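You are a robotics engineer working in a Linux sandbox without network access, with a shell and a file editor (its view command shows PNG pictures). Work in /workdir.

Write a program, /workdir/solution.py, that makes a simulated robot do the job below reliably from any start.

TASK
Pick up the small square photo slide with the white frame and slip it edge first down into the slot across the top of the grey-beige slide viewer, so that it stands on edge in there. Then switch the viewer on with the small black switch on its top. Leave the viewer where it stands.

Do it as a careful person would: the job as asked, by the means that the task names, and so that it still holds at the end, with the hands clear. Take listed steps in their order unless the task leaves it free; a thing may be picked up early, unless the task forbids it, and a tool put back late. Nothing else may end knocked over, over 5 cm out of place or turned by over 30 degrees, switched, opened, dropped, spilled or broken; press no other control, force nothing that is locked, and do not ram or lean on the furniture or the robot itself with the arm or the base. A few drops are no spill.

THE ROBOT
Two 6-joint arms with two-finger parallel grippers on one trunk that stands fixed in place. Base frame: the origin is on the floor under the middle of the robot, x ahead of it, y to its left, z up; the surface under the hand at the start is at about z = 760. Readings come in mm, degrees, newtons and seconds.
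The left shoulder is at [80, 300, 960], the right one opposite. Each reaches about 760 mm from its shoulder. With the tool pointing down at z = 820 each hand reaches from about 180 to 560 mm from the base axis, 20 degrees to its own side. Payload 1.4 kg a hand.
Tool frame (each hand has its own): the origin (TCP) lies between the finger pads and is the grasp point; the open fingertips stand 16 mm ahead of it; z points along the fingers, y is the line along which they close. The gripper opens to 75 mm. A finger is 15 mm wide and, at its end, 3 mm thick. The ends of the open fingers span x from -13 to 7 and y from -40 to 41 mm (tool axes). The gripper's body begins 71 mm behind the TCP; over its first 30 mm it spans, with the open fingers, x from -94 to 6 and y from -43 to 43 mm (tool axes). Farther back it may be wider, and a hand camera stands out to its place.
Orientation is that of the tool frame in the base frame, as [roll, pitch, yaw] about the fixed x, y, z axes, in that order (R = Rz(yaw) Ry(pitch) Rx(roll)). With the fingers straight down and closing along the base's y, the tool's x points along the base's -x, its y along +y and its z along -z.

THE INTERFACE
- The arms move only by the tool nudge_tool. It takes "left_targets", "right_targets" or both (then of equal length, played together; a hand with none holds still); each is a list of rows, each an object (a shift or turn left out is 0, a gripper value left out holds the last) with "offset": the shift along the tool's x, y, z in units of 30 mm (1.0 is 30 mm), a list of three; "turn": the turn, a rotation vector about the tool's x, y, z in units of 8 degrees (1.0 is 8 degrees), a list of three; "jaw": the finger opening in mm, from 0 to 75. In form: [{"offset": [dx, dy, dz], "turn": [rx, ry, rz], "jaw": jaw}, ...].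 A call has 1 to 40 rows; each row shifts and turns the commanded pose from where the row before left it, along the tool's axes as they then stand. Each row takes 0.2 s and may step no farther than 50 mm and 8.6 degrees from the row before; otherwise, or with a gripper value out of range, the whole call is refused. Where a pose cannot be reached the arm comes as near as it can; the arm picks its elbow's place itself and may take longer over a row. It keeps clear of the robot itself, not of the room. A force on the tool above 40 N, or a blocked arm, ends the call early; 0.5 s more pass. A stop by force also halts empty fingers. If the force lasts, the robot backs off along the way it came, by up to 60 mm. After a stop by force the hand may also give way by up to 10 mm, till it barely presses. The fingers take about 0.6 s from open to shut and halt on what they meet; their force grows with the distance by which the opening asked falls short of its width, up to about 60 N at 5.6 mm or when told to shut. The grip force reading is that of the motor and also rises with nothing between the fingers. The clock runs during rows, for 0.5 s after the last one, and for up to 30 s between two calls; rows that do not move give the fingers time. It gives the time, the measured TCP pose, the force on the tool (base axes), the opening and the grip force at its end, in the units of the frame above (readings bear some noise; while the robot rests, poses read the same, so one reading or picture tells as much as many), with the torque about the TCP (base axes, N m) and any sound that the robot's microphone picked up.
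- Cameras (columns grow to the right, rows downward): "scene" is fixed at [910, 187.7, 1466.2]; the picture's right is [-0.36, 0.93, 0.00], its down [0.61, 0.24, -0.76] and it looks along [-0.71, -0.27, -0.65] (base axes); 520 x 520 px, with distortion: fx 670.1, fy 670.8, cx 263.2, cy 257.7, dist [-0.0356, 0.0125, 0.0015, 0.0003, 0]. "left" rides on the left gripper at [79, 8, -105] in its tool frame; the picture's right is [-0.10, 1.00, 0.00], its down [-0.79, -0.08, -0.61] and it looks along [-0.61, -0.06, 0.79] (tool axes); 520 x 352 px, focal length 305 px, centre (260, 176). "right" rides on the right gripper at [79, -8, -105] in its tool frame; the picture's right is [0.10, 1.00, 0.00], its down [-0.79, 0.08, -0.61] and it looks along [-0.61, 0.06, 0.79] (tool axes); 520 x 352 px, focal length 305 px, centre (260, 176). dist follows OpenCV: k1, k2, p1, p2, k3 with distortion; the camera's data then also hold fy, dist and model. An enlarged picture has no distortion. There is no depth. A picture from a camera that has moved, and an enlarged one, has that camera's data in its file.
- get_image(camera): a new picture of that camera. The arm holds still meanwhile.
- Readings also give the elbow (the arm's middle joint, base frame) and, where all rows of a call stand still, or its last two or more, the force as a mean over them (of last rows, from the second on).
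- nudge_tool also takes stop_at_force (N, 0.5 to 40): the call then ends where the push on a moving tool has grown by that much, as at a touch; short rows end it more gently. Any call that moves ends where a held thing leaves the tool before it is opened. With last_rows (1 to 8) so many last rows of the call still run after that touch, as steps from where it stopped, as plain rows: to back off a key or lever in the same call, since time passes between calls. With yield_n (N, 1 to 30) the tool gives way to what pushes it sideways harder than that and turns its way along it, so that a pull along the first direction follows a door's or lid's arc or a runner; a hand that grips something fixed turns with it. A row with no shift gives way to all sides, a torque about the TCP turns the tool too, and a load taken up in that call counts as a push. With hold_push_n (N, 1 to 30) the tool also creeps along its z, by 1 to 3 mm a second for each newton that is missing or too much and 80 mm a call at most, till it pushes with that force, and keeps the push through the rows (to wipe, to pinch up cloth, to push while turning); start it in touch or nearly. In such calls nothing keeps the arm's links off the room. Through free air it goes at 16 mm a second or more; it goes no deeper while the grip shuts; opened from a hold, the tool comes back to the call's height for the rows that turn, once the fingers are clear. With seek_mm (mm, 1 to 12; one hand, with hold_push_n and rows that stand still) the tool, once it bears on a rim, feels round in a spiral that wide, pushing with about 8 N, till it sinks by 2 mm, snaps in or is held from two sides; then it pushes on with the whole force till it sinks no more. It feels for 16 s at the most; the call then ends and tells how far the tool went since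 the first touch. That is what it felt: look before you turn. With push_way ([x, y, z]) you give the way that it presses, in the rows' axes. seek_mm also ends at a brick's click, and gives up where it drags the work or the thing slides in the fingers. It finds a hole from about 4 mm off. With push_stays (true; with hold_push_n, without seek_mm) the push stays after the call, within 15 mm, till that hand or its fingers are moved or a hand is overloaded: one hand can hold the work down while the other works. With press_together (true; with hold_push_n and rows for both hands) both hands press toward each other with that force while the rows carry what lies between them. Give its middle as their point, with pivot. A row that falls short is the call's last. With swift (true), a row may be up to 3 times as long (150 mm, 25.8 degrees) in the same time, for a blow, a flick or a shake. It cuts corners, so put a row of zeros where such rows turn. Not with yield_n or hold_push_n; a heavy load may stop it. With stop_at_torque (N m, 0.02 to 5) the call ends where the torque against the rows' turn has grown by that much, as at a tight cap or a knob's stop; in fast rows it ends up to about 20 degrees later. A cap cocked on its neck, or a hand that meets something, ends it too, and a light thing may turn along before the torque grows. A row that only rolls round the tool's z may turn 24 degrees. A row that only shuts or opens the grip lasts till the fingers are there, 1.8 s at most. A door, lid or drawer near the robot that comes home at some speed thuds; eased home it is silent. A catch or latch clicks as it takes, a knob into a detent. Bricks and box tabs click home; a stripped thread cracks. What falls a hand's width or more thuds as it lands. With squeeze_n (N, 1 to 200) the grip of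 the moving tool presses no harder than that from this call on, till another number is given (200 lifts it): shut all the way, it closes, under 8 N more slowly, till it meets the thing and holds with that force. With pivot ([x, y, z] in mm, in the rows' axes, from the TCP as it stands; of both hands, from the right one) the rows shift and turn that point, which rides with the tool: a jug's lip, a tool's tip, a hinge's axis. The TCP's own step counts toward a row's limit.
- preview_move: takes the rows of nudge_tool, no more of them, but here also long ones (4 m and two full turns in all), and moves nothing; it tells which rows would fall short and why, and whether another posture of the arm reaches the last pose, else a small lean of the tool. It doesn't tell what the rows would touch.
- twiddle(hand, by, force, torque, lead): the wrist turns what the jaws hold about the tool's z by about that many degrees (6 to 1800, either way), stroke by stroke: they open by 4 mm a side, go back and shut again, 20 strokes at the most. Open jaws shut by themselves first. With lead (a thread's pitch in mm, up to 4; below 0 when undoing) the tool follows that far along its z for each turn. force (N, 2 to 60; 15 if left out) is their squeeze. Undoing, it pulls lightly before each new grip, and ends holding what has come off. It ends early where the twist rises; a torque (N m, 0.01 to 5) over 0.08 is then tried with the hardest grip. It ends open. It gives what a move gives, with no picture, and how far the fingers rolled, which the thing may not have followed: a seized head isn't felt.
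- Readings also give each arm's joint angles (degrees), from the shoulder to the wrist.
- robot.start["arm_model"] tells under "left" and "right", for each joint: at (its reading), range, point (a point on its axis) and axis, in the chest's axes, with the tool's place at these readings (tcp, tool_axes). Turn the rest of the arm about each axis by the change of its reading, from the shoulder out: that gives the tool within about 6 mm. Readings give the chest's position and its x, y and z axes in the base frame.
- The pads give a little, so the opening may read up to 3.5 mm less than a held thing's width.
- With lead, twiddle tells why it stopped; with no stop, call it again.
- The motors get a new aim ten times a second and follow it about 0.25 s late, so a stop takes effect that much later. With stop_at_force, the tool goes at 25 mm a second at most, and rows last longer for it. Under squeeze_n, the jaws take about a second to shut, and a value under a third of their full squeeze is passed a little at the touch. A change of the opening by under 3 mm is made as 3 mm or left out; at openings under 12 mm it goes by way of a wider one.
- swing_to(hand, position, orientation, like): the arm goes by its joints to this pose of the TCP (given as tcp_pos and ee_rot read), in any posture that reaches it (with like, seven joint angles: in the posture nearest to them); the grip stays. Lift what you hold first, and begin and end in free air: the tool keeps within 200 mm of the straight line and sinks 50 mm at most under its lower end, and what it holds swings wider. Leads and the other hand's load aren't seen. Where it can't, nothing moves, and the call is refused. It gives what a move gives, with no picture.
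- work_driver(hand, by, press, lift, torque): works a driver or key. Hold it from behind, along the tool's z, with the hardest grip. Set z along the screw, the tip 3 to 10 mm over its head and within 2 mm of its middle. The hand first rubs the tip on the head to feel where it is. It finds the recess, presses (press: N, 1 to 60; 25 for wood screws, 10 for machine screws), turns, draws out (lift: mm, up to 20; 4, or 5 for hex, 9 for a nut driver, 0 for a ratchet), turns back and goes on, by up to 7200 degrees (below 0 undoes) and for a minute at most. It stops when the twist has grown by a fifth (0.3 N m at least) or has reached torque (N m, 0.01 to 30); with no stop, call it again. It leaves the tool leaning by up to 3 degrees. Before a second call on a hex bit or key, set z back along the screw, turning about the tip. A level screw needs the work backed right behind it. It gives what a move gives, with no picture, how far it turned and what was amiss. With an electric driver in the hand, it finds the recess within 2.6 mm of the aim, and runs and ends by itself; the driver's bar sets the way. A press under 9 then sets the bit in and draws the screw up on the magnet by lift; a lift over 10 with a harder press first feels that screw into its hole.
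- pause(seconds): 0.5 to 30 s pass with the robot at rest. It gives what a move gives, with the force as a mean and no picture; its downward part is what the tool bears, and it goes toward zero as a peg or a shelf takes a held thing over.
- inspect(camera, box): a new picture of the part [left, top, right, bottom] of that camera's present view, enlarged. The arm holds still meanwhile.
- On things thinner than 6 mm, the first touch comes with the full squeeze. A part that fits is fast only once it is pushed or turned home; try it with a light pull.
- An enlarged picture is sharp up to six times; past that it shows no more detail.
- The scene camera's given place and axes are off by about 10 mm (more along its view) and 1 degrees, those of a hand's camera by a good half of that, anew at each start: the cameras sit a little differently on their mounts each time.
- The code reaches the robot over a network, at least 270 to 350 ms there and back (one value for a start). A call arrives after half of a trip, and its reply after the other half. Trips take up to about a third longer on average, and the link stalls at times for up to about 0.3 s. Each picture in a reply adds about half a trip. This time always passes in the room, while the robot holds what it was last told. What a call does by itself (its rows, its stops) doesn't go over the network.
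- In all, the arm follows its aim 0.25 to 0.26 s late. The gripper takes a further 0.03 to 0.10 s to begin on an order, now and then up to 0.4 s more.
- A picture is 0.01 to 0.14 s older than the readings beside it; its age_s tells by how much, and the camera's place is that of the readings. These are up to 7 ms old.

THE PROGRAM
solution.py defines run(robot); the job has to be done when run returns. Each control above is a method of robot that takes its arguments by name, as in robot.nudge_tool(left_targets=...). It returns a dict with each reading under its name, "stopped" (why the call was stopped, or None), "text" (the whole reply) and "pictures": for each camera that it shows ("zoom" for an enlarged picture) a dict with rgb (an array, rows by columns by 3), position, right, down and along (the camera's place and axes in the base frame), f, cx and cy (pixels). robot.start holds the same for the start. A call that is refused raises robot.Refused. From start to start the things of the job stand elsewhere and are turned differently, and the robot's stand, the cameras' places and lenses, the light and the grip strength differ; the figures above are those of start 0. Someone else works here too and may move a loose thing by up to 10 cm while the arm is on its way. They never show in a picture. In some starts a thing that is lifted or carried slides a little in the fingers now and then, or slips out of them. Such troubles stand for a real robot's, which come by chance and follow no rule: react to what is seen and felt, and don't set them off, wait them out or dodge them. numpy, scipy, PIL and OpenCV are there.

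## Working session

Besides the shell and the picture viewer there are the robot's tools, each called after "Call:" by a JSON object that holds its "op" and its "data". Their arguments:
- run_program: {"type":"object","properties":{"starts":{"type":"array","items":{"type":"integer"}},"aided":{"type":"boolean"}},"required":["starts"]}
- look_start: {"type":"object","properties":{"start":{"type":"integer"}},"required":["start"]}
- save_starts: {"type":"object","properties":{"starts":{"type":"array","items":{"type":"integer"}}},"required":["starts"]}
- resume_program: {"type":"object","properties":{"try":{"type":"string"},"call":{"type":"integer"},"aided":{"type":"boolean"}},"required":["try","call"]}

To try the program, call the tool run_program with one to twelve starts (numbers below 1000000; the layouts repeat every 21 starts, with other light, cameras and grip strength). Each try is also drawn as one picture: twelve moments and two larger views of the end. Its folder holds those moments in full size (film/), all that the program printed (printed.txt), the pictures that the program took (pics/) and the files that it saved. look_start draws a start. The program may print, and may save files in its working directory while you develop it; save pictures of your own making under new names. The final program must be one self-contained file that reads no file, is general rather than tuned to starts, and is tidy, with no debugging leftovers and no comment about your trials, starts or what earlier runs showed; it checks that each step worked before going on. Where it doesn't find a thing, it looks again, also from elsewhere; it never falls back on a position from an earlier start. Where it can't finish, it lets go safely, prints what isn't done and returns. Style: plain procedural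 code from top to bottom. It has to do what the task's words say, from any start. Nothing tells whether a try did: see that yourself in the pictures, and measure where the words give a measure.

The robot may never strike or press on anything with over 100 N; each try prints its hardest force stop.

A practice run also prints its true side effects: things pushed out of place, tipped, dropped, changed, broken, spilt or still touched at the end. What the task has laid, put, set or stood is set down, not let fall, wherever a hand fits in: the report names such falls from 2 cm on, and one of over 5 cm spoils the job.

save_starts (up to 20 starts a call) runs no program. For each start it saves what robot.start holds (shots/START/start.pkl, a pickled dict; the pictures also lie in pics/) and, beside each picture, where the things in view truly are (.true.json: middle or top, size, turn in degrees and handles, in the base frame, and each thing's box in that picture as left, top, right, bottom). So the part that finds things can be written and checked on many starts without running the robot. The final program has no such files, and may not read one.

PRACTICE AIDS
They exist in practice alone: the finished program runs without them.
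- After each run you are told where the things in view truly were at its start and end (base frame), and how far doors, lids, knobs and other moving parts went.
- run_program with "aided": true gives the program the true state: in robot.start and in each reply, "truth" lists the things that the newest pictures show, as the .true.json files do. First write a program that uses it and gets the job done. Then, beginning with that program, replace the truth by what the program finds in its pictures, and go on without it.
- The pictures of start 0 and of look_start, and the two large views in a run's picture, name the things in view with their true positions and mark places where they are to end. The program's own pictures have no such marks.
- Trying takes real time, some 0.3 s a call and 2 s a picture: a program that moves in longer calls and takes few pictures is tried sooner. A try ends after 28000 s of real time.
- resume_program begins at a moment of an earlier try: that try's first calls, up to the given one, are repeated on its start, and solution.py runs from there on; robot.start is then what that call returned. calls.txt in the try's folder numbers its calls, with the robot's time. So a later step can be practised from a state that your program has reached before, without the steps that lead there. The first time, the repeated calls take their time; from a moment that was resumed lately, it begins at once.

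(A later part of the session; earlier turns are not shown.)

```bash
cd /workdir; cat dev/p5_task.py
```

```text
# ---------------------------------------------------------------- the job's steps

def rise(arm):
    """Take the hand straight up out of the things on the table."""
    tool = tool_pose(arm)
    height = headroom(arm, tool, arm["joints"], int(np.clip(TABLE + 125 - tool[2, 3], 0, 110)))
    if height:
        glide(arm, shifted(tool, height * UP), pace=12)


def park(arm):
    if not arm["parked"]:
        travel(arm, pose([300, 380 * arm["side"], 930], leaning(180, 0)))
        arm["parked"] = True


def take_turn(arms, arm):
    """Put this arm first, with the other one out of its way."""
    if arm is not arms[0]:
        arm["viewer"] = arms[0]["viewer"]
        arms.reverse()
    park(arms[1])


def survey(arm, want_slide=True):
    """Look over the table until the viewer and the lying slide have been seen; gives the slide or None."""
    found, slide = False, None
    for x, y, z, lean in VIEWPOINTS:
        goal = pose([x, y * arm["side"], z], leaning(180, lean))
        if joints_for(arm, goal, arm["home"]) is None:
            continue
        travel(arm, goal, 75 if arm["held"] is None else None)
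        picture = look(arm, hidden=behind_slide(arm))
        seen = find_viewer(arm, picture)
        found = found or seen
        if want_slide and (slide is None or seen):
            lying = find_slide(arm, picture)
            slide = slide if lying is None else lying
        if found and (slide is not None or not want_slide):
            break
    if not found:
        raise Setback("the viewer was not found")
    return slide


def face_viewer(arm):
    """Bring an empty hand before the viewer and measure it with that hand's own camera."""
    for lean in (-22, -32):
        goal = arm["viewer"] @ pose([-75, 0, 155], leaning(180, lean))
        if joints_for(arm, goal, arm["home"]) is not None:
            travel(arm, goal, 75)
            if find_viewer(arm, look(arm)):
                return
    survey(arm, want_slide=False)


def pick(arm, slide, lean):
    """Come down on the slide, looking again at each stage, and lift it by two edges."""
    grip, points, viewer = grip_for(lean), hand_points(APPROACH_JAW), arm["viewer"]
    height = top = headroom(arm, slide @ grip, joints_for(arm, slide @ grip, arm["home"]))
    travel(arm, shifted(slide @ grip, top * UP), APPROACH_JAW)
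    for stage in range(12):
        seen = find_slide(arm, look(arm, square(slide, 6 + height / 4 if stage else 45)), slide if stage else None)
        if seen is None or np.linalg.norm((seen - slide)[:2, 3]) > (12 if stage else 45):
            raise Setback("the slide is not where it was")
        seen = min(quarters(seen), key=lambda side: np.linalg.norm(gap(side, slide)[3:]))
        viewer, slide = seen @ np.linalg.inv(slide) @ viewer, seen
        if room(slide @ grip, viewer, points) < 4:
            raise Setback("the viewer is too near for this grip")
        miss = gap(tool_pose(arm), slide @ grip)
        aligned = np.abs(miss[:2]).max() < 2.5 and np.abs(miss[3:]).max() < 1.5
        if height <= 0 and aligned and miss[2] > -1.0:
            break
        if height <= 6 and aligned:
            height = 0
            glide(arm, shifted(tool_pose(arm), (miss[2] - 4) * UP), pace=4)
        else:
            height = min(top, 30) if height > 30 and not stage else 6
            settle(arm, shifted(slide @ grip, height * UP), within=0.8 + height / 15)
    else:
        raise Setback("the fingers did not come down beside the slide")
    arm["held"] = np.linalg.inv(tool_pose(arm)) @ slide
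    set_jaw(arm, 0, squeeze_n=SQUEEZE)
    check_hold(arm, lit=True)
    glide(arm, shifted(tool_pose(arm), 15 * UP), pace=5)
    rise(arm)
    check_hold(arm, lit=True)


def let_go(arm):
    arm["held"] = None
    set_jaw(arm, APPROACH_JAW - 4)


def lay_down(arm):
    """Set the held slide on the table, where and how it can be taken to suit the slot."""
    laid = resting_place(arm)
    goal = laid @ np.linalg.inv(arm["held"])
    travel(arm, shifted(goal, headroom(arm, goal, joints_for(arm, goal, arm["home"]), 60) * UP))
    check_hold(arm, lit=True)
    goal = laid @ np.linalg.inv(arm["held"])
    settle(arm, shifted(goal, 18 * UP), within=2.0)
    for _ in range(8):
        height = arm["read"][2, 3]
        glide(arm, shifted(tool_pose(arm), -5 * UP), pace=3)
        if arm["read"][2, 3] > height - 1.0 and height < goal[2, 3] + 10:
            break
    let_go(arm)
    rise(arm)


def present(arm):
    """Bring the held slide upright before the viewer's wall."""
    travel(arm, holding_at(arm, -45, 105, -22))
    check_hold(arm)
    try:
        track_viewer(arm, [8, 8, 8, 2, 2, 4], 1.0)
    except Setback:
        survey(arm, want_slide=False)
        travel(arm, holding_at(arm, -45, 105, -22))
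        track_viewer(arm, [8, 8, 8, 2, 2, 4], 1.0)
    settle(arm, holding_at(arm, -18, 72, 0), within=2.0)
    check_hold(arm)
    track_viewer(arm, [3, 3, 3, 1, 0.6, 1.5], 0.8)


def sight_slot(arm):
    check_hold(arm, rear_block(arm))
    track_viewer(arm, [2, 2, 2, 0.5, 0.3, 0.7], 0.5)
    return lower_edge(arm)


def enter_slot(arm):
    """Line the slide's edge up with the slot and start it in; if it meets the rim, try nearer the wall."""
    for aim in (AIM, AIM + 1.5, AIM + 3):
        settle(arm, holding_at(arm, aim - 4, MOUTH + 7, 2), pace=6)
        for _ in range(6):
            ends = sight_slot(arm)
            if np.abs(ends[:, 0] - aim).max() < 1.2 and abs(ends[:, 1].mean()) < 1.2 and ends[0, 2] < MOUTH + 6:
                break
            settle(arm, holding_at(arm, aim, MOUTH + 3.5, 2), pace=4, within=0.8)
        above = arm["aim"]
        glide(arm, holding_at(arm, aim, MOUTH - 10, 2), pace=3)
        if sight_slot(arm)[:, 2].max() < MOUTH - 3:
            return
        ease_off(arm, above)
    raise Setback("the slide did not go into the slot")


def seat(arm):
    """Lower the slide down the slot, which guides it, as far as the fingers may go, and let go."""
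    edge = lower_edge(arm).mean(axis=0)
    depth = min(edge[2] - FLOOR, toe_place(arm)[2] - MOUTH - 2)
    goal = shifted(tool_pose(arm), arm["viewer"][:3, :3] @ [-0.7, -edge[1] / 2, -depth])
    for _ in range(3):
        if gap(tool_pose(arm), goal)[2] < -2.5:
            glide(arm, goal, pace=4)
    let_go(arm)
    glide(arm, shifted(tool_pose(arm), arm["viewer"][:3, :3] @ [-20, 0, 30]))
    rise(arm)


def recover(arm):
    """Bring the hand up, and empty, after a setback."""
    if abs(arm["jaw"] - SLIDE + 1) > 2.5:
        arm["held"] = None
    rise(arm)
    if arm["held"] is not None:
        lay_down(arm)


def load_viewer(arms):
    """Get the slide into the slot, starting over from a fresh look after each setback."""
    tried = []
    for _ in range(12):
        arm = arms[0]
        try:
            recover(arm)
            take_turn(arms, arm)
            slide = survey(arm)
            if slide is None:
                face_viewer(arm)
                if stands_in_slot(arm):
                    return
                take_turn(arms, arms[1])
                raise Setback("the slide was not found")
            viewer = arm["viewer"]
            chosen, slide, lean = best_grip(arms, slide, tried)
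            if chosen is not arm:
                arm = chosen
                take_turn(arms, arm)
                face_viewer(arm)
                slide = arm["viewer"] @ np.linalg.inv(viewer) @ slide
            tilt = arm["tilt"]
            pick(arm, slide, lean)
            if lean not in SLOT_LEANS:
                lay_down(arm)
                continue
            arm["tilt"] = tilt
            present(arm)
            enter_slot(arm)
            seat(arm)
            face_viewer(arm)
            if stands_in_slot(arm):
                return
            raise Setback("the slide is not seen standing in the slot")
        except Setback as setback:
            print("Looking again:", setback)
    raise Setback("the slide could not be put into the slot")


def press_rocker(arm, lean):
    """Set the shut fingers on the rocker's raised end and push harder until it clicks or they slip."""
    settle(arm, over_rocker(arm, lean, 7), within=1.5)
    settle(arm, over_rocker(arm, lean, 3), pace=3, within=0.8)
    above = arm["aim"]
    glide(arm, over_rocker(arm, lean, -4), pace=3)
    way = arm["viewer"][:3, :3] @ turn([0, (lean + ROCKER_TILT) / 2, 0]) @ -UP
    touch = toe_place(arm)
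    for _ in range(14):
        drift = toe_place(arm) - touch
        if "click" in arm["reply"]["text"] or np.abs(drift[:2]).max() > 3.5 or drift[2] < -6:
            break
        push(arm, 2.3 * way)
    ease_off(arm, above)
    glide(arm, over_rocker(arm, lean, 24))


def switch_on(arms):
    """Press the rocker until it is seen to be on."""
    for attempt in range(6):
        try:
            rise(arms[0])
            arms[1]["viewer"] = arms[0]["viewer"]
            options = [(arm, lean) for lean in SWITCH_LEANS for arm in arms
                       if joints_for(arm, over_rocker(arm, lean, 25), arm["home"], margin=10.0) is not None]
            if not options:
                raise Setback("no hand reaches the switch")
            arm, lean = options[attempt // 2 % len(options)]
            take_turn(arms, arm)
            face_viewer(arm)
            travel(arm, over_rocker(arm, lean, 40), 0)
            if rocker_is_on(arm, 32):
                return
            settle(arm, over_rocker(arm, lean, 24), within=2.0)
            if not rocker_is_on(arm, 20):
                press_rocker(arm, lean)
            if rocker_is_on(arm, 25):
                return
            raise Setback("the switch did not flip")
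        except Setback as setback:
            print("Looking again:", setback)
    raise Setback("the switch could not be pressed")


def run(robot):
    arms = [make_arm(robot, hand) for hand in ("right", "left")]
    left_to_do = ["the slide is not in the slot", "the viewer is not switched on"]
    try:
        for arm in arms:
            calibrate(arm)
        load_viewer(arms)
        left_to_do.pop(0)
        switch_on(arms)
        print("Done: the slide stands in the slot and the viewer is on.")
    except (Setback, robot.Refused) as setback:
        print("Not done:", " and ".join(left_to_do) + ":", setback)
    try:
        recover(arms[0])
        park(arms[0])
    except (Setback, robot.Refused) as setback:
        print("The hand could not be taken clear:", setback)
```

```bash
cd /workdir; cat runs/022_start51/trace.txt | cut -c1-220
```

```text
eye right [ 3.8 -8.7 -3.   0.1 -0.  -0.2]
eye left [-2.9 -4.7 -2.3  0.   0.  -0. ]
#0 survey t 11.5 tcp [329.8  15.3 931.2] jaw 75.0 S [575.0, -154.0, 761.0] 0 V [543.0, 20.0, 802.0]
      [0.88, 0.51, 0.58, 0.54, 0.88] [517.3  31.4 760.9] -2.2 tilt [-5.3  0.3] trust 1.0 
#1 survey t 15.1 tcp [ 329.8 -151.3  929. ] jaw 75.0 S [575.0, -154.0, 761.0] 0 V [543.0, 20.0, 802.0]
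#2 survey t 18.3 tcp [379.1 -75.7 919. ] jaw 75.0 S [575.0, -154.0, 761.0] 0 V [543.0, 20.0, 802.0]
      [0.9, 0.4, 0.86, 0.55, 0.9] [520.8  28.6 762.7] -0.3 tilt [-6.   1.5] trust 1.0 
#3 survey t 21.2 tcp [269.5 -40.2 932.8] jaw 75.0 S [575.0, -154.0, 761.0] 0 V [543.0, 20.0, 802.0]
      [0.8, 0.63, 0.61, 0.79, 0.81] [513.6  27.1 765.7] -0.5 tilt [-6.7  0.5] trust 1.0 
#4 survey t 25.0 tcp [ 379.2 -233.5  911.6] jaw 75.0 S [575.0, -154.0, 761.0] 0 V [543.0, 20.0, 802.0]
      [0.42, 0.87, 0.66, 0.87, 0.31] [520.4  14.  758.4] 1.8 tilt [-6.9  3. ] trust 1.0 
#5 survey t 27.9 tcp [ 439.  -157.9  920.6] jaw 75.0 S [575.0, -154.0, 761.0] 0 V [543.0, 20.0, 802.0]
      [0.78, 0.59, 0.53, 0.49, 0.7] [518.9  23.3 771.3] -1.4 tilt [-4.   2.1] trust 1.0 
      [0.78, 0.59, 0.53, 0.49, 0.7, 1.0] [ 575.7 -148.3  769.5] -31.2 tilt [-4.6  1.8] trust 0.8 
GRIP right 239 -20 at [ 575.7 -148.3]
#6 pick t 33.1 tcp [ 579.2 -150.9  899.2] jaw 66.0 S [575.0, -154.0, 761.0] 0 V [543.0, 20.0, 802.0]
      [1.0] [ 585.8 -137.2  769.3] 60.5 tilt [-4.6  1.9] trust 0.0 
#7 pick t 36.4 tcp [ 583.9 -137.2  813.5] jaw 66.0 S [527.0, -90.0, 761.0] 0 V [543.0, 20.0, 802.0]
PRINT Looking again: the slide is not where it was
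#8 survey t 43.5 tcp [330.3  12.1 927.8] jaw 75.0 S [527.0, -90.0, 761.0] 0 V [543.0, 20.0, 802.0]
      [0.89, 0.54, 0.56, 0.89, 0.49] [517.8  32.9 763.7] -1.7 tilt [-5.6  0.5] trust 1.0 
#9 survey t 46.8 tcp [ 332.  -149.6  933. ] jaw 75.0 S [527.0, -90.0, 761.0] 0 V [543.0, 20.0, 802.0]
      [0.47, 0.45, 0.54, 0.6, 0.22, 1.0] [523.6 -84.  787.4] -30.3 tilt [-5. -1.] trust 0.8 
GRIP right 240 -20 at [523.6 -84. ]
#10 pick t 51.9 tcp [522.  -82.  913.3] jaw 66.0 S [527.0, -90.0, 761.0] 0 V [543.0, 20.0, 802.0]
PRINT Looking again: the slide is not where it was
#11 survey t 56.7 tcp [331.4  16.  929.3] jaw 75.0 S [527.0, -90.0, 761.0] 0 V [543.0, 20.0, 802.0]
      [0.87, 0.51, 0.88, 0.87, 0.47] [518.   32.4 763. ] -1.7 tilt [-5.6  0.6] trust 1.0 
#12 survey t 60.0 tcp [ 329.7 -151.1  931.6] jaw 75.0 S [527.0, -90.0, 761.0] 0 V [543.0, 20.0, 802.0]
      [0.45, 0.55, 0.52, 0.48, 0.46, 1.0] [527.2 -83.  773.6] -30.5 tilt [-5.5  0.8] trust 0.8 
GRIP right 240 -30 at [527.2 -83. ]
#13 pick t 64.9 tcp [524.7 -84.8 899.5] jaw 66.0 S [527.0, -90.0, 761.0] 0 V [543.0, 20.0, 802.0]
PRINT Looking again: the slide is not where it was
#14 survey t 69.6 tcp [332.   15.8 926.5] jaw 75.0 S [527.0, -90.0, 761.0] 0 V [543.0, 20.0, 802.0]
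      [0.87, 0.58, 0.87, 0.87, 0.52] [518.   33.  764.1] -1.7 tilt [-5.4  0.4] trust 1.0 
#15 survey t 72.9 tcp [ 328.9 -148.9  932.1] jaw 75.0 S [527.0, -90.0, 761.0] 0 V [543.0, 20.0, 802.0]
      [0.51, 0.5, 0.49, 0.48, 0.59, 1.0] [521.6 -85.  788.8] -30.5 tilt [-4.8 -1. ] trust 0.8 
GRIP right 150 -10 at [521.6 -85. ]
#16 pick t 78.5 tcp [525.6 -88.1 876.3] jaw 66.0 S [527.0, -90.0, 761.0] 0 V [543.0, 20.0, 802.0]
      [1.0] [536.9 -69.4 765.8] -28.6 tilt [-5.6  2.4] trust 0.7 
#17 pick t 81.3 tcp [537.8 -68.7 812.1] jaw 66.0 S [527.0, -90.0, 761.0] 0 V [543.0, 20.0, 802.0]
      [1.0] [532.5 -72.4 768. ] -29.0 tilt [-5.5  2.7] trust 1.0 
#18 pick t 86.6 tcp [534.6 -74.1 787.8] jaw 66.0 S [527.0, -90.0, 761.0] 0 V [543.0, 21.0, 802.0]
      [1.0] [531.  -76.5 768.6] -29.4 tilt [-5.5  2.7] trust 1.0 
#19 pick t 91.5 tcp [533.  -78.6 789.3] jaw 66.0 S [527.0, -90.0, 761.0] 0 V [543.0, 21.0, 802.0]
      [1.0] [531.6 -80.1 767.7] 150.2 tilt [-5.4  2.7] trust 1.0 
#20 pick t 95.3 tcp [534.6 -82.1 788.1] jaw 66.0 S [527.0, -90.0, 761.0] 0 V [543.0, 21.0, 802.0]
      [1.0] [531.4 -80.6 768.3] 150.1 tilt [-5.4  2.7] trust 1.0 
#21 pick t 97.3 tcp [535.  -82.5 782.6] jaw 66.0 S [527.0, -90.0, 761.0] 0 V [543.0, 21.0, 802.0]
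      [0.86] [515.8 -79.5 781.6] -26.7 tilt [-8.7 -0.9] trust 0.5 
PRINT Looking again: the slide is not where it was
#22 survey t 104.5 tcp [327.2  15.9 931.7] jaw 75.0 S [527.0, -90.0, 761.0] 0 V [543.0, 21.0, 802.0]
      [0.87, 0.87, 0.46, 0.56, 0.88] [517.6  34.5 763.9] -1.7 tilt [-5.6  0.7] trust 1.0 
#23 survey t 107.7 tcp [ 330.7 -152.4  930.5] jaw 75.0 S [527.0, -90.0, 761.0] 0 V [543.0, 21.0, 802.0]
      [0.52, 0.41, 0.5, 0.51, 0.45, 1.0] [525.8 -83.8 778.9] -30.6 tilt [-5.4  0.1] trust 0.8 
GRIP right 149 -10 at [525.8 -83.8]
#24 pick t 113.9 tcp [535.8 -82.4 882.7] jaw 66.0 S [527.0, -90.0, 761.0] 0 V [543.0, 21.0, 802.0]
      [1.0] [537.4 -66.  766.9] -28.2 tilt [-5.7  2.7] trust 0.7 
#25 pick t 119.2 tcp [538.2 -67.5 810.3] jaw 66.0 S [527.0, -90.0, 761.0] 0 V [543.0, 21.0, 802.0]
      [1.0] [532.  -72.5 766.9] -28.9 tilt [-5.5  2.6] trust 1.0 
#26 pick t 124.6 tcp [535.5 -74.3 788.7] jaw 66.0 S [527.0, -90.0, 761.0] 0 V [543.0, 22.0, 802.0]
      [1.0] [531.3 -77.7 768.8] -29.6 tilt [-5.4  2.7] trust 1.0 
#27 pick t 126.2 tcp [533.8 -78.8 789.4] jaw 66.0 S [527.0, -90.0, 761.0] 0 V [543.0, 22.0, 802.0]
      [1.0] [531.9 -80.1 768.7] 150.2 tilt [-5.4  2.8] trust 1.0 
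#28 pick t 127.8 tcp [533.9 -81.5 789.9] jaw 66.0 S [527.0, -90.0, 761.0] 0 V [543.0, 22.0, 802.0]
      [1.0] [531.8 -81.5 768.1] 150.1 tilt [-5.5  2.7] trust 1.0 
#29 pick t 129.8 tcp [534.9 -81.3 783.5] jaw 66.0 S [527.0, -90.0, 761.0] 0 V [543.0, 22.0, 802.0]
      [0.86] [514.  -79.3 783.5] -26.5 tilt [-9.3 -1.4] trust 0.5 
PRINT Looking again: the slide is not where it was
#30 survey t 136.9 tcp [326.2  13.1 927.8] jaw 75.0 S [527.0, -90.0, 761.0] 0 V [543.0, 22.0, 802.0]
      [0.89, 0.54, 0.88, 0.53, 0.47] [517.2  33.9 765. ] -1.3 tilt [-6.   0.5] trust 1.0 
#31 survey t 140.1 tcp [ 334.  -148.4  931.5] jaw 75.0 S [527.0, -90.0, 761.0] 0 V [543.0, 22.0, 802.0]
      [0.43, 0.53, 0.47, 0.29, 0.56, 1.0] [526.3 -83.6 778.7] -30.2 tilt [-5.5  0. ] trust 0.8 
GRIP right 240 -30 at [526.3 -83.6]
#32 pick t 145.2 tcp [523.8 -88.1 904.9] jaw 66.0 S [527.0, -90.0, 761.0] 0 V [543.0, 22.0, 802.0]
PRINT Looking again: the slide is not where it was
#33 survey t 149.9 tcp [330.8  16.2 927.9] jaw 75.0 S [527.0, -90.0, 761.0] 0 V [543.0, 22.0, 802.0]
      [0.88, 0.89, 0.6, 0.88, 0.51] [517.9  34.5 764.1] -2.0 tilt [-5.5  0.6] trust 1.0 
#34 survey t 153.3 tcp [ 328.9 -149.9  930.6] jaw 75.0 S [527.0, -90.0, 761.0] 0 V [543.0, 22.0, 802.0]
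      [0.6, 0.58, 0.5, 0.51, 0.47, 1.0] [522.3 -85.3 787.9] -30.1 tilt [-5.1 -0.8] trust 0.8 
GRIP right 240 -10 at [522.3 -85.3]
#35 pick t 159.7 tcp [522.2 -78.3 882.5] jaw 66.0 S [527.0, -90.0, 761.0] 0 V [543.0, 22.0, 802.0]
      [1.0] [536.1 -62.6 765.4] 61.8 tilt [-5.7  1.4] trust 0.8 
#36 pick t 164.9 tcp [538.6 -60.4 810.7] jaw 66.0 S [527.0, -90.0, 761.0] 0 V [543.0, 22.0, 802.0]
      [1.0] [531.8 -65.4 767.6] 61.4 tilt [-5.7  2.2] trust 1.0 
#37 pick t 170.3 tcp [532.9 -62.4 789. ] jaw 66.0 S [527.0, -90.0, 761.0] 0 V [547.0, 24.0, 802.0]
      [1.0] [530.8 -75.2 765.7] 60.5 tilt [-5.5  2.1] trust 1.0 
#38 pick t 175.3 tcp [532.8 -71.7 786.1] jaw 66.0 S [527.0, -90.0, 761.0] 0 V [550.0, 23.0, 802.0]
      [1.0] [531.4 -78.1 766.4] 60.2 tilt [-5.6  2.2] trust 1.0 
#39 pick t 180.1 tcp [533.2 -76.8 786.5] jaw 66.0 S [527.0, -90.0, 761.0] 0 V [551.0, 22.0, 802.0]
      [1.0] [531.3 -77.9 766.1] 60.3 tilt [-5.7  2.1] trust 1.0 
#40 pick t 182.1 tcp [533.2 -76.9 785.1] jaw 66.0 S [527.0, -90.0, 761.0] 0 V [551.0, 22.0, 802.0]
      [1.0] [530.9 -78.3 765.2] 60.2 tilt [-5.6  2.1] trust 1.0 
#41 pick t 184.1 tcp [535.7 -76.1 783.6] jaw 66.0 S [527.0, -90.0, 761.0] 0 V [552.0, 23.0, 802.0]
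      [1.0] [530.9 -79.  764.7] 60.3 tilt [-5.7  2.1] trust 1.0 
#42 pick t 188.9 tcp [532.2 -77.1 784.1] jaw 66.0 S [527.0, -90.0, 761.0] 0 V [552.0, 23.0, 802.0]
      [1.0] [530.9 -78.3 765.7] 60.3 tilt [-5.8  2.1] trust 1.0 
#43 pick t 190.7 tcp [531.7 -76.6 781.6] jaw 66.0 S [527.0, -90.0, 761.0] 0 V [552.0, 23.0, 802.0]
      [1.0] [530.5 -78.4 764.1] 60.3 tilt [-5.6  1.9] trust 1.0 
#44 pick t 192.6 tcp [531.9 -76.3 781.4] jaw 66.0 S [527.0, -90.0, 761.0] 0 V [553.0, 23.0, 802.0]
      [1.0] [530.6 -78.1 764. ] 60.3 tilt [-5.7  2. ] trust 1.0 
#45 pick t 194.4 tcp [533.4 -74.5 780.2] jaw 66.0 S [527.0, -90.0, 761.0] 0 V [554.0, 24.0, 802.0]
      [1.0] [530.4 -77.9 763.7] 60.4 tilt [-5.7  2. ] trust 1.0 
#46 pick t 196.2 tcp [534.2 -73.9 779.9] jaw 66.0 S [527.0, -90.0, 761.0] 0 V [554.0, 24.0, 802.0]
      [1.0] [530.5 -77.9 763.9] 60.4 tilt [-5.7  1.9] trust 1.0 
#47 pick.check_hold t 199.5 tcp [535.4 -73.4 779.6] jaw 49.3 S [529.0, -91.0, 761.0] 0 V [561.0, 23.0, 802.0]
      [1.0, 0.41] held change [ 1.7  0.9  0.5 -0.3 -0.5 -0.8] raw [ 0.5 -0.3 -0.5]
#48 pick.check_hold t 204.4 tcp [530.4 -77.1 863.3] jaw 49.0 S [521.0, -108.0, 843.0] 1 V [561.0, 23.0, 802.0]
      [1.0, 0.41] held change [-0.3  0.2 -1.2 -0.2  2.8  1. ] raw [-1.2 -0.2  2.8]
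#49 lay_down.check_hold t 208.4 tcp [ 519.  -245.5  833.1] jaw 49.0 S [507.0, -245.0, 813.0] 3 V [561.0, 23.0, 802.0]
      [1.0, 0.39] held change [-0.2 -0.  -0.2 -0.4 -0.1  0.1] raw [-0.2 -0.4 -0.1]
#50 survey t 226.6 tcp [331.5  14.  932.9] jaw 75.0 S [512.0, -239.0, 761.0] 0 V [561.0, 23.0, 802.0]
      [0.82, 0.82, 0.52, 0.47, 0.82] [538.5  31.7 763.1] 3.2 tilt [-5.7  0.7] trust 1.0 
      [0.82, 0.82, 0.52, 0.47, 0.82, 0.9] [ 490.3 -217.8  807.8] 3.6 tilt [-9.2 -2.3] trust 0.9 
GRIP right 94 30 at [ 490.3 -217.8]
#51 pick t 232.1 tcp [ 492.5 -233.2  935.2] jaw 67.3 S [512.0, -239.0, 761.0] 0 V [561.0, 23.0, 802.0]
      [1.0] [ 531.5 -265.   773.8] -87.1 tilt [-9.  -2.1] trust 0.0 
PRINT Looking again: the slide is not where it was
#52 survey t 237.4 tcp [327.5  15.2 927.8] jaw 75.0 S [512.0, -239.0, 761.0] 0 V [561.0, 23.0, 802.0]
      [0.45, 0.55, 0.78, 0.78, 0.76] [538.4  31.2 762.7] 3.3 tilt [-5.6  1.1] trust 1.0 
      [0.45, 0.55, 0.78, 0.78, 0.76, 1.0] [ 499.8 -222.4  792.8] -85.8 tilt [-7.4 -1.9] trust 0.9 
GRIP right 94 30 at [ 499.8 -222.4]
#53 pick t 243.7 tcp [ 501.2 -241.2  923.2] jaw 67.0 S [512.0, -239.0, 761.0] 0 V [561.0, 23.0, 802.0]
      [1.0] [ 530. -259.  771.] -87.0 tilt [-7.3 -1.8] trust 0.0 
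PRINT Looking again: the slide is not where it was
#54 survey t 248.8 tcp [329.2  17.5 925.8] jaw 75.0 S [512.0, -239.0, 761.0] 0 V [561.0, 23.0, 802.0]
      [0.45, 0.83, 0.83, 0.82, 0.57] [538.   31.5 762. ] 3.2 tilt [-5.6  1.1] trust 1.0 
      [0.45, 0.83, 0.83, 0.82, 0.57, 0.9] [ 493.3 -220.   803.1] 3.4 tilt [-8.9 -2. ] trust 0.9 
GRIP right 273 30 at [ 493.3 -220. ]
#55 pick t 256.1 tcp [ 493.3 -203.8  893.4] jaw 67.0 S [512.0, -239.0, 761.0] 0 V [561.0, 23.0, 802.0]
      [1.0] [ 514.7 -246.6  758.4] 93.3 tilt [-8.8 -1.9] trust 0.0 
#56 pick t 259.5 tcp [ 512.1 -229.4  806.7] jaw 67.0 S [512.0, -239.0, 761.0] 0 V [561.0, 23.0, 802.0]
      [1.0] [ 508.8 -239.9  754.1] 93.3 tilt [-6.6 -0.3] trust 0.5 
#57 pick t 263.8 tcp [ 508.7 -223.4  777.2] jaw 67.0 S [512.0, -239.0, 761.0] 0 V [561.0, 23.0, 802.0]
      [1.0] [ 505.8 -236.7  754.1] 93.5 tilt [-5.5  0.7] trust 0.6 
#58 pick t 267.6 tcp [ 504.8 -220.9  777.1] jaw 67.0 S [512.0, -239.0, 761.0] 0 V [561.0, 23.0, 802.0]
      [1.0] [ 505.7 -237.5  754.6] 93.3 tilt [-5.4  1. ] trust 0.4 
#59 pick t 269.6 tcp [ 504.9 -220.   771.5] jaw 67.0 S [512.0, -239.0, 761.0] 0 V [561.0, 23.0, 802.0]
      [0.95] [ 505.  -236.6  752.8] 93.4 tilt [-5.1  1.1] trust 0.4 
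#60 pick t 271.4 tcp [ 505.2 -220.4  770. ] jaw 67.0 S [512.0, -239.0, 761.0] 0 V [561.0, 23.0, 802.0]
      [1.0] [ 505.7 -236.7  752.3] 93.5 tilt [-4.8  1.2] trust 0.5 
#61 pick.check_hold t 274.8 tcp [ 506.5 -221.1  769.7] jaw 49.0 S [515.0, -240.0, 762.0] 0 V [561.0, 23.0, 802.0]
      [0.41, 1.0] held change [ 1.   0.1  0.5 -0.9  2.  -0.9] raw [ 0.5 -0.9  2. ]
#62 pick.check_hold t 280.0 tcp [ 506.2 -221.2  884.5] jaw 49.9 S [514.0, -241.0, 874.0] 3 V [561.0, 23.0, 802.0]
      [0.41, 0.97] held change [ 0.6  0.6 -0.4 -0.3  3.5  1.6] raw [-0.4 -0.3  3.5]
#63 present.check_hold t 285.7 tcp [492.   28.2 915.7] jaw 49.0 S [499.0, 21.0, 879.0] 62 V [561.0, 23.0, 802.0]
      [0.52, 1.0] held change [-0.1 -0.3 -0.   0.  -0.  -0.6] raw [-1.2 -0.2 -3.1]
#64 present.track_viewer t 285.7 tcp [492.   28.2 915.7] jaw 49.0 S [499.0, 21.0, 879.0] 62 V [561.0, 23.0, 802.0]
      [0.95] [541.5  31.1 772.5] 6.0 tilt [-5.8 -0.4] trust 1.0 edge [-53.1   5.5  96.3] rot [ 4.3 24.  -2. ]
#65 present.check_hold t 288.7 tcp [508.7  28.1 889.1] jaw 49.0 S [527.0, 22.0, 854.0] 86 V [561.0, 23.0, 802.0]
      [0.38, 1.0] held change [-0.   0.   0.   0.  -0.  -0.2] raw [-1.  -0.3 -1.7]
#66 present.track_viewer t 288.7 tcp [508.7  28.1 889.1] jaw 49.0 S [527.0, 22.0, 854.0] 86 V [561.0, 23.0, 802.0]
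      [0.82] [537.6  29.5 775.3] 6.5 tilt [-5.2  0.7] trust 0.8 edge [-13.8   2.7  69.1] rot [ 1.5  1.  -0.7]
#67 enter_slot.check_hold t 293.4 tcp [516.7  26.6 876.3] jaw 49.0 S [535.0, 23.0, 843.0] 89 V [561.0, 23.0, 802.0]
      [0.39, 0.94] held change [-0.1  0.   0.   0.  -0.  -0. ] raw [-0.5 -0.1 -0.5]
#68 enter_slot.track_viewer t 293.4 tcp [516.7  26.6 876.3] jaw 49.0 S [535.0, 23.0, 843.0] 89 V [561.0, 23.0, 802.0]
      [0.88] [538.1  27.1 774.2] 6.7 tilt [-5.1  0.9] trust 0.5 edge [-4.1  2.  58.2] rot [ 0.2 -1.7 -0.1]
      EDGE est -4.1 2.0 58.2 true -3.9 0.0 58.0
#69 enter_slot.check_hold t 298.1 tcp [521.4  25.4 870.7] jaw 49.0 S [540.0, 22.0, 837.0] 89 V [561.0, 23.0, 802.0]
      [0.42, 1.0] held change [ 0.1 -0.  -0.  -0.  -0.   0. ] raw [-0.8 -0.4 -1.3]
#70 enter_slot.track_viewer t 298.1 tcp [521.4  25.4 870.7] jaw 49.0 S [540.0, 22.0, 837.0] 89 V [561.0, 23.0, 802.0]
      [0.96] [537.8  26.6 774.4] 6.4 tilt [-5.   1.2] trust 0.5 edge [ 0.7  0.6 52.4] rot [ 0.  -1.7  0.2]
      EDGE est 0.7 0.6 52.4 true 1.1 -1.0 52.0
#71 enter_slot.check_hold t 301.1 tcp [522.   26.2 861.3] jaw 49.0 S [542.0, 21.0, 828.0] 90 V [562.0, 23.0, 802.0]
      [0.45, 1.0] held change [ 0.  -0.  -0.   0.   0.   0.3] raw [-0.7  0.5 -6. ]
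#72 enter_slot.track_viewer t 301.1 tcp [522.   26.2 861.3] jaw 49.0 S [542.0, 21.0, 828.0] 90 V [562.0, 23.0, 802.0]
      [0.86] [537.7  28.2 774.2] 6.5 tilt [-5.   1.3] trust 0.5 edge [ 1.6 -0.3 43.3] rot [-0.1 -2.2  0.2]
      EDGE est 1.6 -0.3 43.3 true 2.5 -2.0 43.0
#73 face_viewer t 313.8 tcp [463.5  19.6 934.2] jaw 75.0 S [542.0, 22.0, 807.0] 90 V [562.0, 23.0, 802.0]
      [0.88, 0.54, 0.57, 0.49, 0.91] [540.4  29.6 767.8] 4.8 tilt [-6.1  1.2] trust 1.0 
#74 stands_in_slot t 313.8 tcp [463.5  19.6 934.2] jaw 75.0 S [542.0, 22.0, 807.0] 90 V [562.0, 23.0, 802.0]
      [0.56, 0.94] True [ -0.5   0.    1.    0.4 -10.9  -0.1]
#75 switch_on.face_viewer t 322.5 tcp [463.8  24.1 921.8] jaw 75.0 S [542.0, 22.0, 807.0] 90 V [562.0, 23.0, 802.0]
      [0.94, 0.58, 0.41, 0.47, 0.45] [546.1  28.3 759.5] 4.2 tilt [-2.3 -1.3] trust 1.0 
PRINT Looking again: there is no clear way to a pose
#76 switch_on.face_viewer t 325.2 tcp [470.8  22.  914.1] jaw 75.0 S [542.0, 22.0, 807.0] 90 V [562.0, 23.0, 802.0]
      [0.95, 0.95, 0.46, 0.95, 0.48] [546.3  27.  760.1] 4.2 tilt [-2.4 -1.2] trust 1.0 
#77 switch_on.rocker_is_on t 328.4 tcp [575.6  57.5 909.5] jaw 0.0 S [542.0, 22.0, 807.0] 90 V [562.0, 23.0, 802.0]
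      ring [48.7 26.9  0.7]
      on False [1.0] [-2.8  1.8  0.1]
#78 switch_on.rocker_is_on t 333.4 tcp [575.2  56.7 892.5] jaw 0.0 S [542.0, 22.0, 807.0] 90 V [562.0, 23.0, 802.0]
      ring [51.1 20.8  0.6]
      on False [0.96] [ 1.7 -4.1 -0.9]
press left -35
      toe [ 38.7  24.5 105.7] F [-9.6  6.3 -2.4]
      toe [ 39.   23.7 102.6] F [-12.   7.  -2.]
      toe [38.5 24.9 98.8] F [-7.6  4.9 -0.8]
      toe [37.7 24.7 93.9] F [ 2.4 -2.1  0.9]
      toe [38.5 24.9 97.8] F [-5.2  3.6 -1.4]
      toe [38.5 24.5 98. ] F [ 5.1 -2.6  0.3]
      toe [38.1 25.1 95.5] F [ 4.4 -2.8  1.1]
      toe [40.8 24.1 93.1] F [ 5.1 -3.  -0.1]
      toe [41.1 25.1 92.3] F [ 0.8 -0.8  1.9]
      toe [42.4 26.2 91.6] F [-4.6  2.3  2.4]
      toe [42.4 27.5 91.3] F [0.4 0.1 5.1]
      toe [47.1 28.9 89.4] F [-7.4  4.8  5.3]
      toe [42.3 27.3 92.5] F [-4.9  5.4 -2.4]
      toe [ 32.5  23.2 117.9] F [-10.5   6.4  -1. ]
#79 switch_on.rocker_is_on t 351.5 tcp [571.9  50.1 893.8] jaw 0.0 S [542.0, 22.0, 807.0] 90 V [562.0, 23.0, 802.0]
      ring [48.7 26.7  0.6]
      on False [1.0] [-1.4  1.8 -0.7]
PRINT Looking again: the switch did not flip
#80 switch_on.face_viewer t 353.6 tcp [469.9  19.2 915.1] jaw 74.7 S [542.0, 22.0, 807.0] 90 V [562.0, 23.0, 802.0]
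      [0.96, 0.96, 0.96, 0.46, 0.47] [545.8  26.4 760.5] 4.3 tilt [-2.4 -1.2] trust 1.0 
#81 switch_on.rocker_is_on t 357.2 tcp [573.8  54.8 905.7] jaw 0.0 S [542.0, 22.0, 807.0] 90 V [562.0, 23.0, 802.0]
      ring [45.7 25.9  0.6]
      on False [1.0] [ 0.9  0.9 -3.2]
#82 switch_on.rocker_is_on t 360.1 tcp [575.9  54.8 889.9] jaw 0.0 S [542.0, 22.0, 807.0] 90 V [562.0, 23.0, 802.0]
      ring [49.2 24.5  0.5]
      on False [1.0] [-0.2 -0.4 -0.3]
press left -45
      toe [ 38.   25.5 102.4] F [-0.1 -0.4  2.1]
      toe [ 37.9  25.1 101.4] F [0.  0.9 0.8]
      toe [36.9 25.5 94.1] F [-5.5  3.4  0.6]
      toe [37.1 25.4 94.7] F [-5.6  2.5  0.4]
      toe [37.9 25.3 94.9] F [ 0.4 -1.5  2.6]
      toe [38.1 24.9 95.4] F [-4.   2.3 -1.4]
      toe [39.5 23.6 93.3] F [-4.7  4.   2.5]
      toe [40.2 24.5 92.8] F [ 1.  -0.6  5.3]
      toe [43.8 24.5 91.4] F [-5.7  3.2  4.3]
      toe [43.3 24.3 93.2] F [ 2.8 -1.7 -0.5]
      toe [ 35.   24.4 118.7] F [ 3.1 -2.1 -2.4]
#83 switch_on.rocker_is_on t 374.8 tcp [572.6  53.6 891.3] jaw 0.0 S [542.0, 22.0, 807.0] 90 V [562.0, 23.0, 802.0]
      ring [51.7 22.7  0.5]
      on False [1.0] [-0.8 -2.2  1. ]
PRINT Looking again: the switch did not flip
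#84 switch_on.face_viewer t 378.7 tcp [470.  20. 923.] jaw 75.0 S [542.0, 22.0, 807.0] 90 V [562.0, 23.0, 802.0]
      [0.97, 0.97, 0.48, 0.58, 0.51] [545.8  26.2 760.5] 4.0 tilt [-2.3 -1.4] trust 1.0 
#85 switch_on.rocker_is_on t 382.3 tcp [573.5  52.3 900.4] jaw 0.0 S [542.0, 22.0, 807.0] 90 V [562.0, 23.0, 802.0]
      ring [45.9 25.7  0.6]
      on False [1.0] [ 1.2  0.9 -3. ]
#86 switch_on.rocker_is_on t 385.2 tcp [576.4  55.1 889.3] jaw 0.0 S [542.0, 22.0, 807.0] 90 V [562.0, 23.0, 802.0]
      ring [49.7 24.9  0.5]
      on False [1.0] [-0.2  0.  -0.1]
press left -45
      toe [ 38.2  25.2 105.4] F [ 0.5 -0.2  1.4]
      toe [ 38.1  24.5 101.7] F [ 0.8 -1.   1.7]
      toe [ 37.9  24.1 100.4] F [-0.3  1.1  1.3]
      toe [38.  25.1 95.5] F [ 2.8 -1.   1.4]
      toe [40.  24.  92.9] F [ 0.6 -0.4  2.7]
      toe [41.6 24.3 91.9] F [ 1.2 -1.8  3.4]
      toe [45.1 26.2 90.4] F [-0.3 -0.3  4.7]
      toe [41.8 27.9 92.8] F [-5.3  4.   0.1]
      toe [ 35.1  24.  114.3] F [-1.8  2.6 -2.4]
#87 switch_on.rocker_is_on t 397.5 tcp [573.3  52.9 887.3] jaw 0.0 S [542.0, 22.0, 807.0] 90 V [562.0, 23.0, 802.0]
      ring [49.7 22.2  0.5]
      on False [1.0] [-1.  -2.7  0.4]
PRINT Looking again: the switch did not flip
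#88 switch_on.face_viewer t 406.2 tcp [467.9  17.3 910.1] jaw 75.0 S [542.0, 22.0, 807.0] 90 V [562.0, 23.0, 802.0]
      [0.9, 0.3, 0.49, 0.49, 0.91] [539.3  30.5 766.7] 5.0 tilt [-6.2  1.3] trust 1.0 
#89 switch_on.rocker_is_on t 409.7 tcp [570.9  57.9 916.5] jaw 47.1 S [542.0, 22.0, 807.0] 90 V [562.0, 23.0, 802.0]
      ring [68.9 24.1  0.6]
      on False [0.88] [19.   0.3 -0. ]
#90 switch_on.rocker_is_on t 414.1 tcp [586.6  58.4 898.2] jaw 0.0 S [542.0, 22.0, 807.0] 90 V [562.0, 23.0, 802.0]
      ring None
PRINT Looking again: the switch's mark is not seen
#91 switch_on.face_viewer t 424.0 tcp [479.3  23.5 923.2] jaw 75.0 S [542.0, 22.0, 807.0] 90 V [562.0, 23.0, 802.0]
      [0.98, 0.39, 0.98, 0.38, 0.4] [546.6  28.  761. ] 4.2 tilt [-2.4 -1.3] trust 1.0 
#92 switch_on.rocker_is_on t 427.9 tcp [573.7  56.2 903.2] jaw 0.0 S [542.0, 22.0, 807.0] 90 V [562.0, 23.0, 802.0]
      ring [44.4 24.5  0.6]
      on False [1.0] [ 0.8 -0.5 -3.6]
#93 switch_on.rocker_is_on t 430.9 tcp [576.3  55.1 888.6] jaw 0.0 S [542.0, 22.0, 807.0] 90 V [562.0, 23.0, 802.0]
      ring [48.7 24.   0.5]
      on False [1.0] [-0.8 -1.  -0.2]
press left -45
      toe [ 39.4  22.8 106.2] F [-2.7  1.4  2.7]
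      toe [38.7 26.3 99.3] F [-5.   1.5  0.4]
      toe [37.4 24.3 98.4] F [-0.9 -0.1  1.3]
      toe [38.  25.  96.1] F [-1.1  0.2  1.1]
      toe [41.1 23.2 92.8] F [ 1.  -0.4  2.3]
      toe [42.3 22.  91.9] F [-7.7  5.5  1.9]
      toe [44.9 23.8 90.8] F [-6.3  3.4  4.7]
      toe [42.3 25.2 93.3] F [ 5.3 -3.2 -0.4]
      toe [ 35.1  25.7 113.8] F [ 0.5 -0.5 -1.2]
#94 switch_on.rocker_is_on t 443.2 tcp [572.8  54.1 886.6] jaw 0.0 S [542.0, 22.0, 807.0] 90 V [562.0, 23.0, 802.0]
      ring [52.  22.3  0.4]
      on False [1.0] [-0.4 -2.5  1.1]
PRINT Looking again: the switch did not flip
PRINT Not done: the viewer is not switched on: the switch could not be pressed
```

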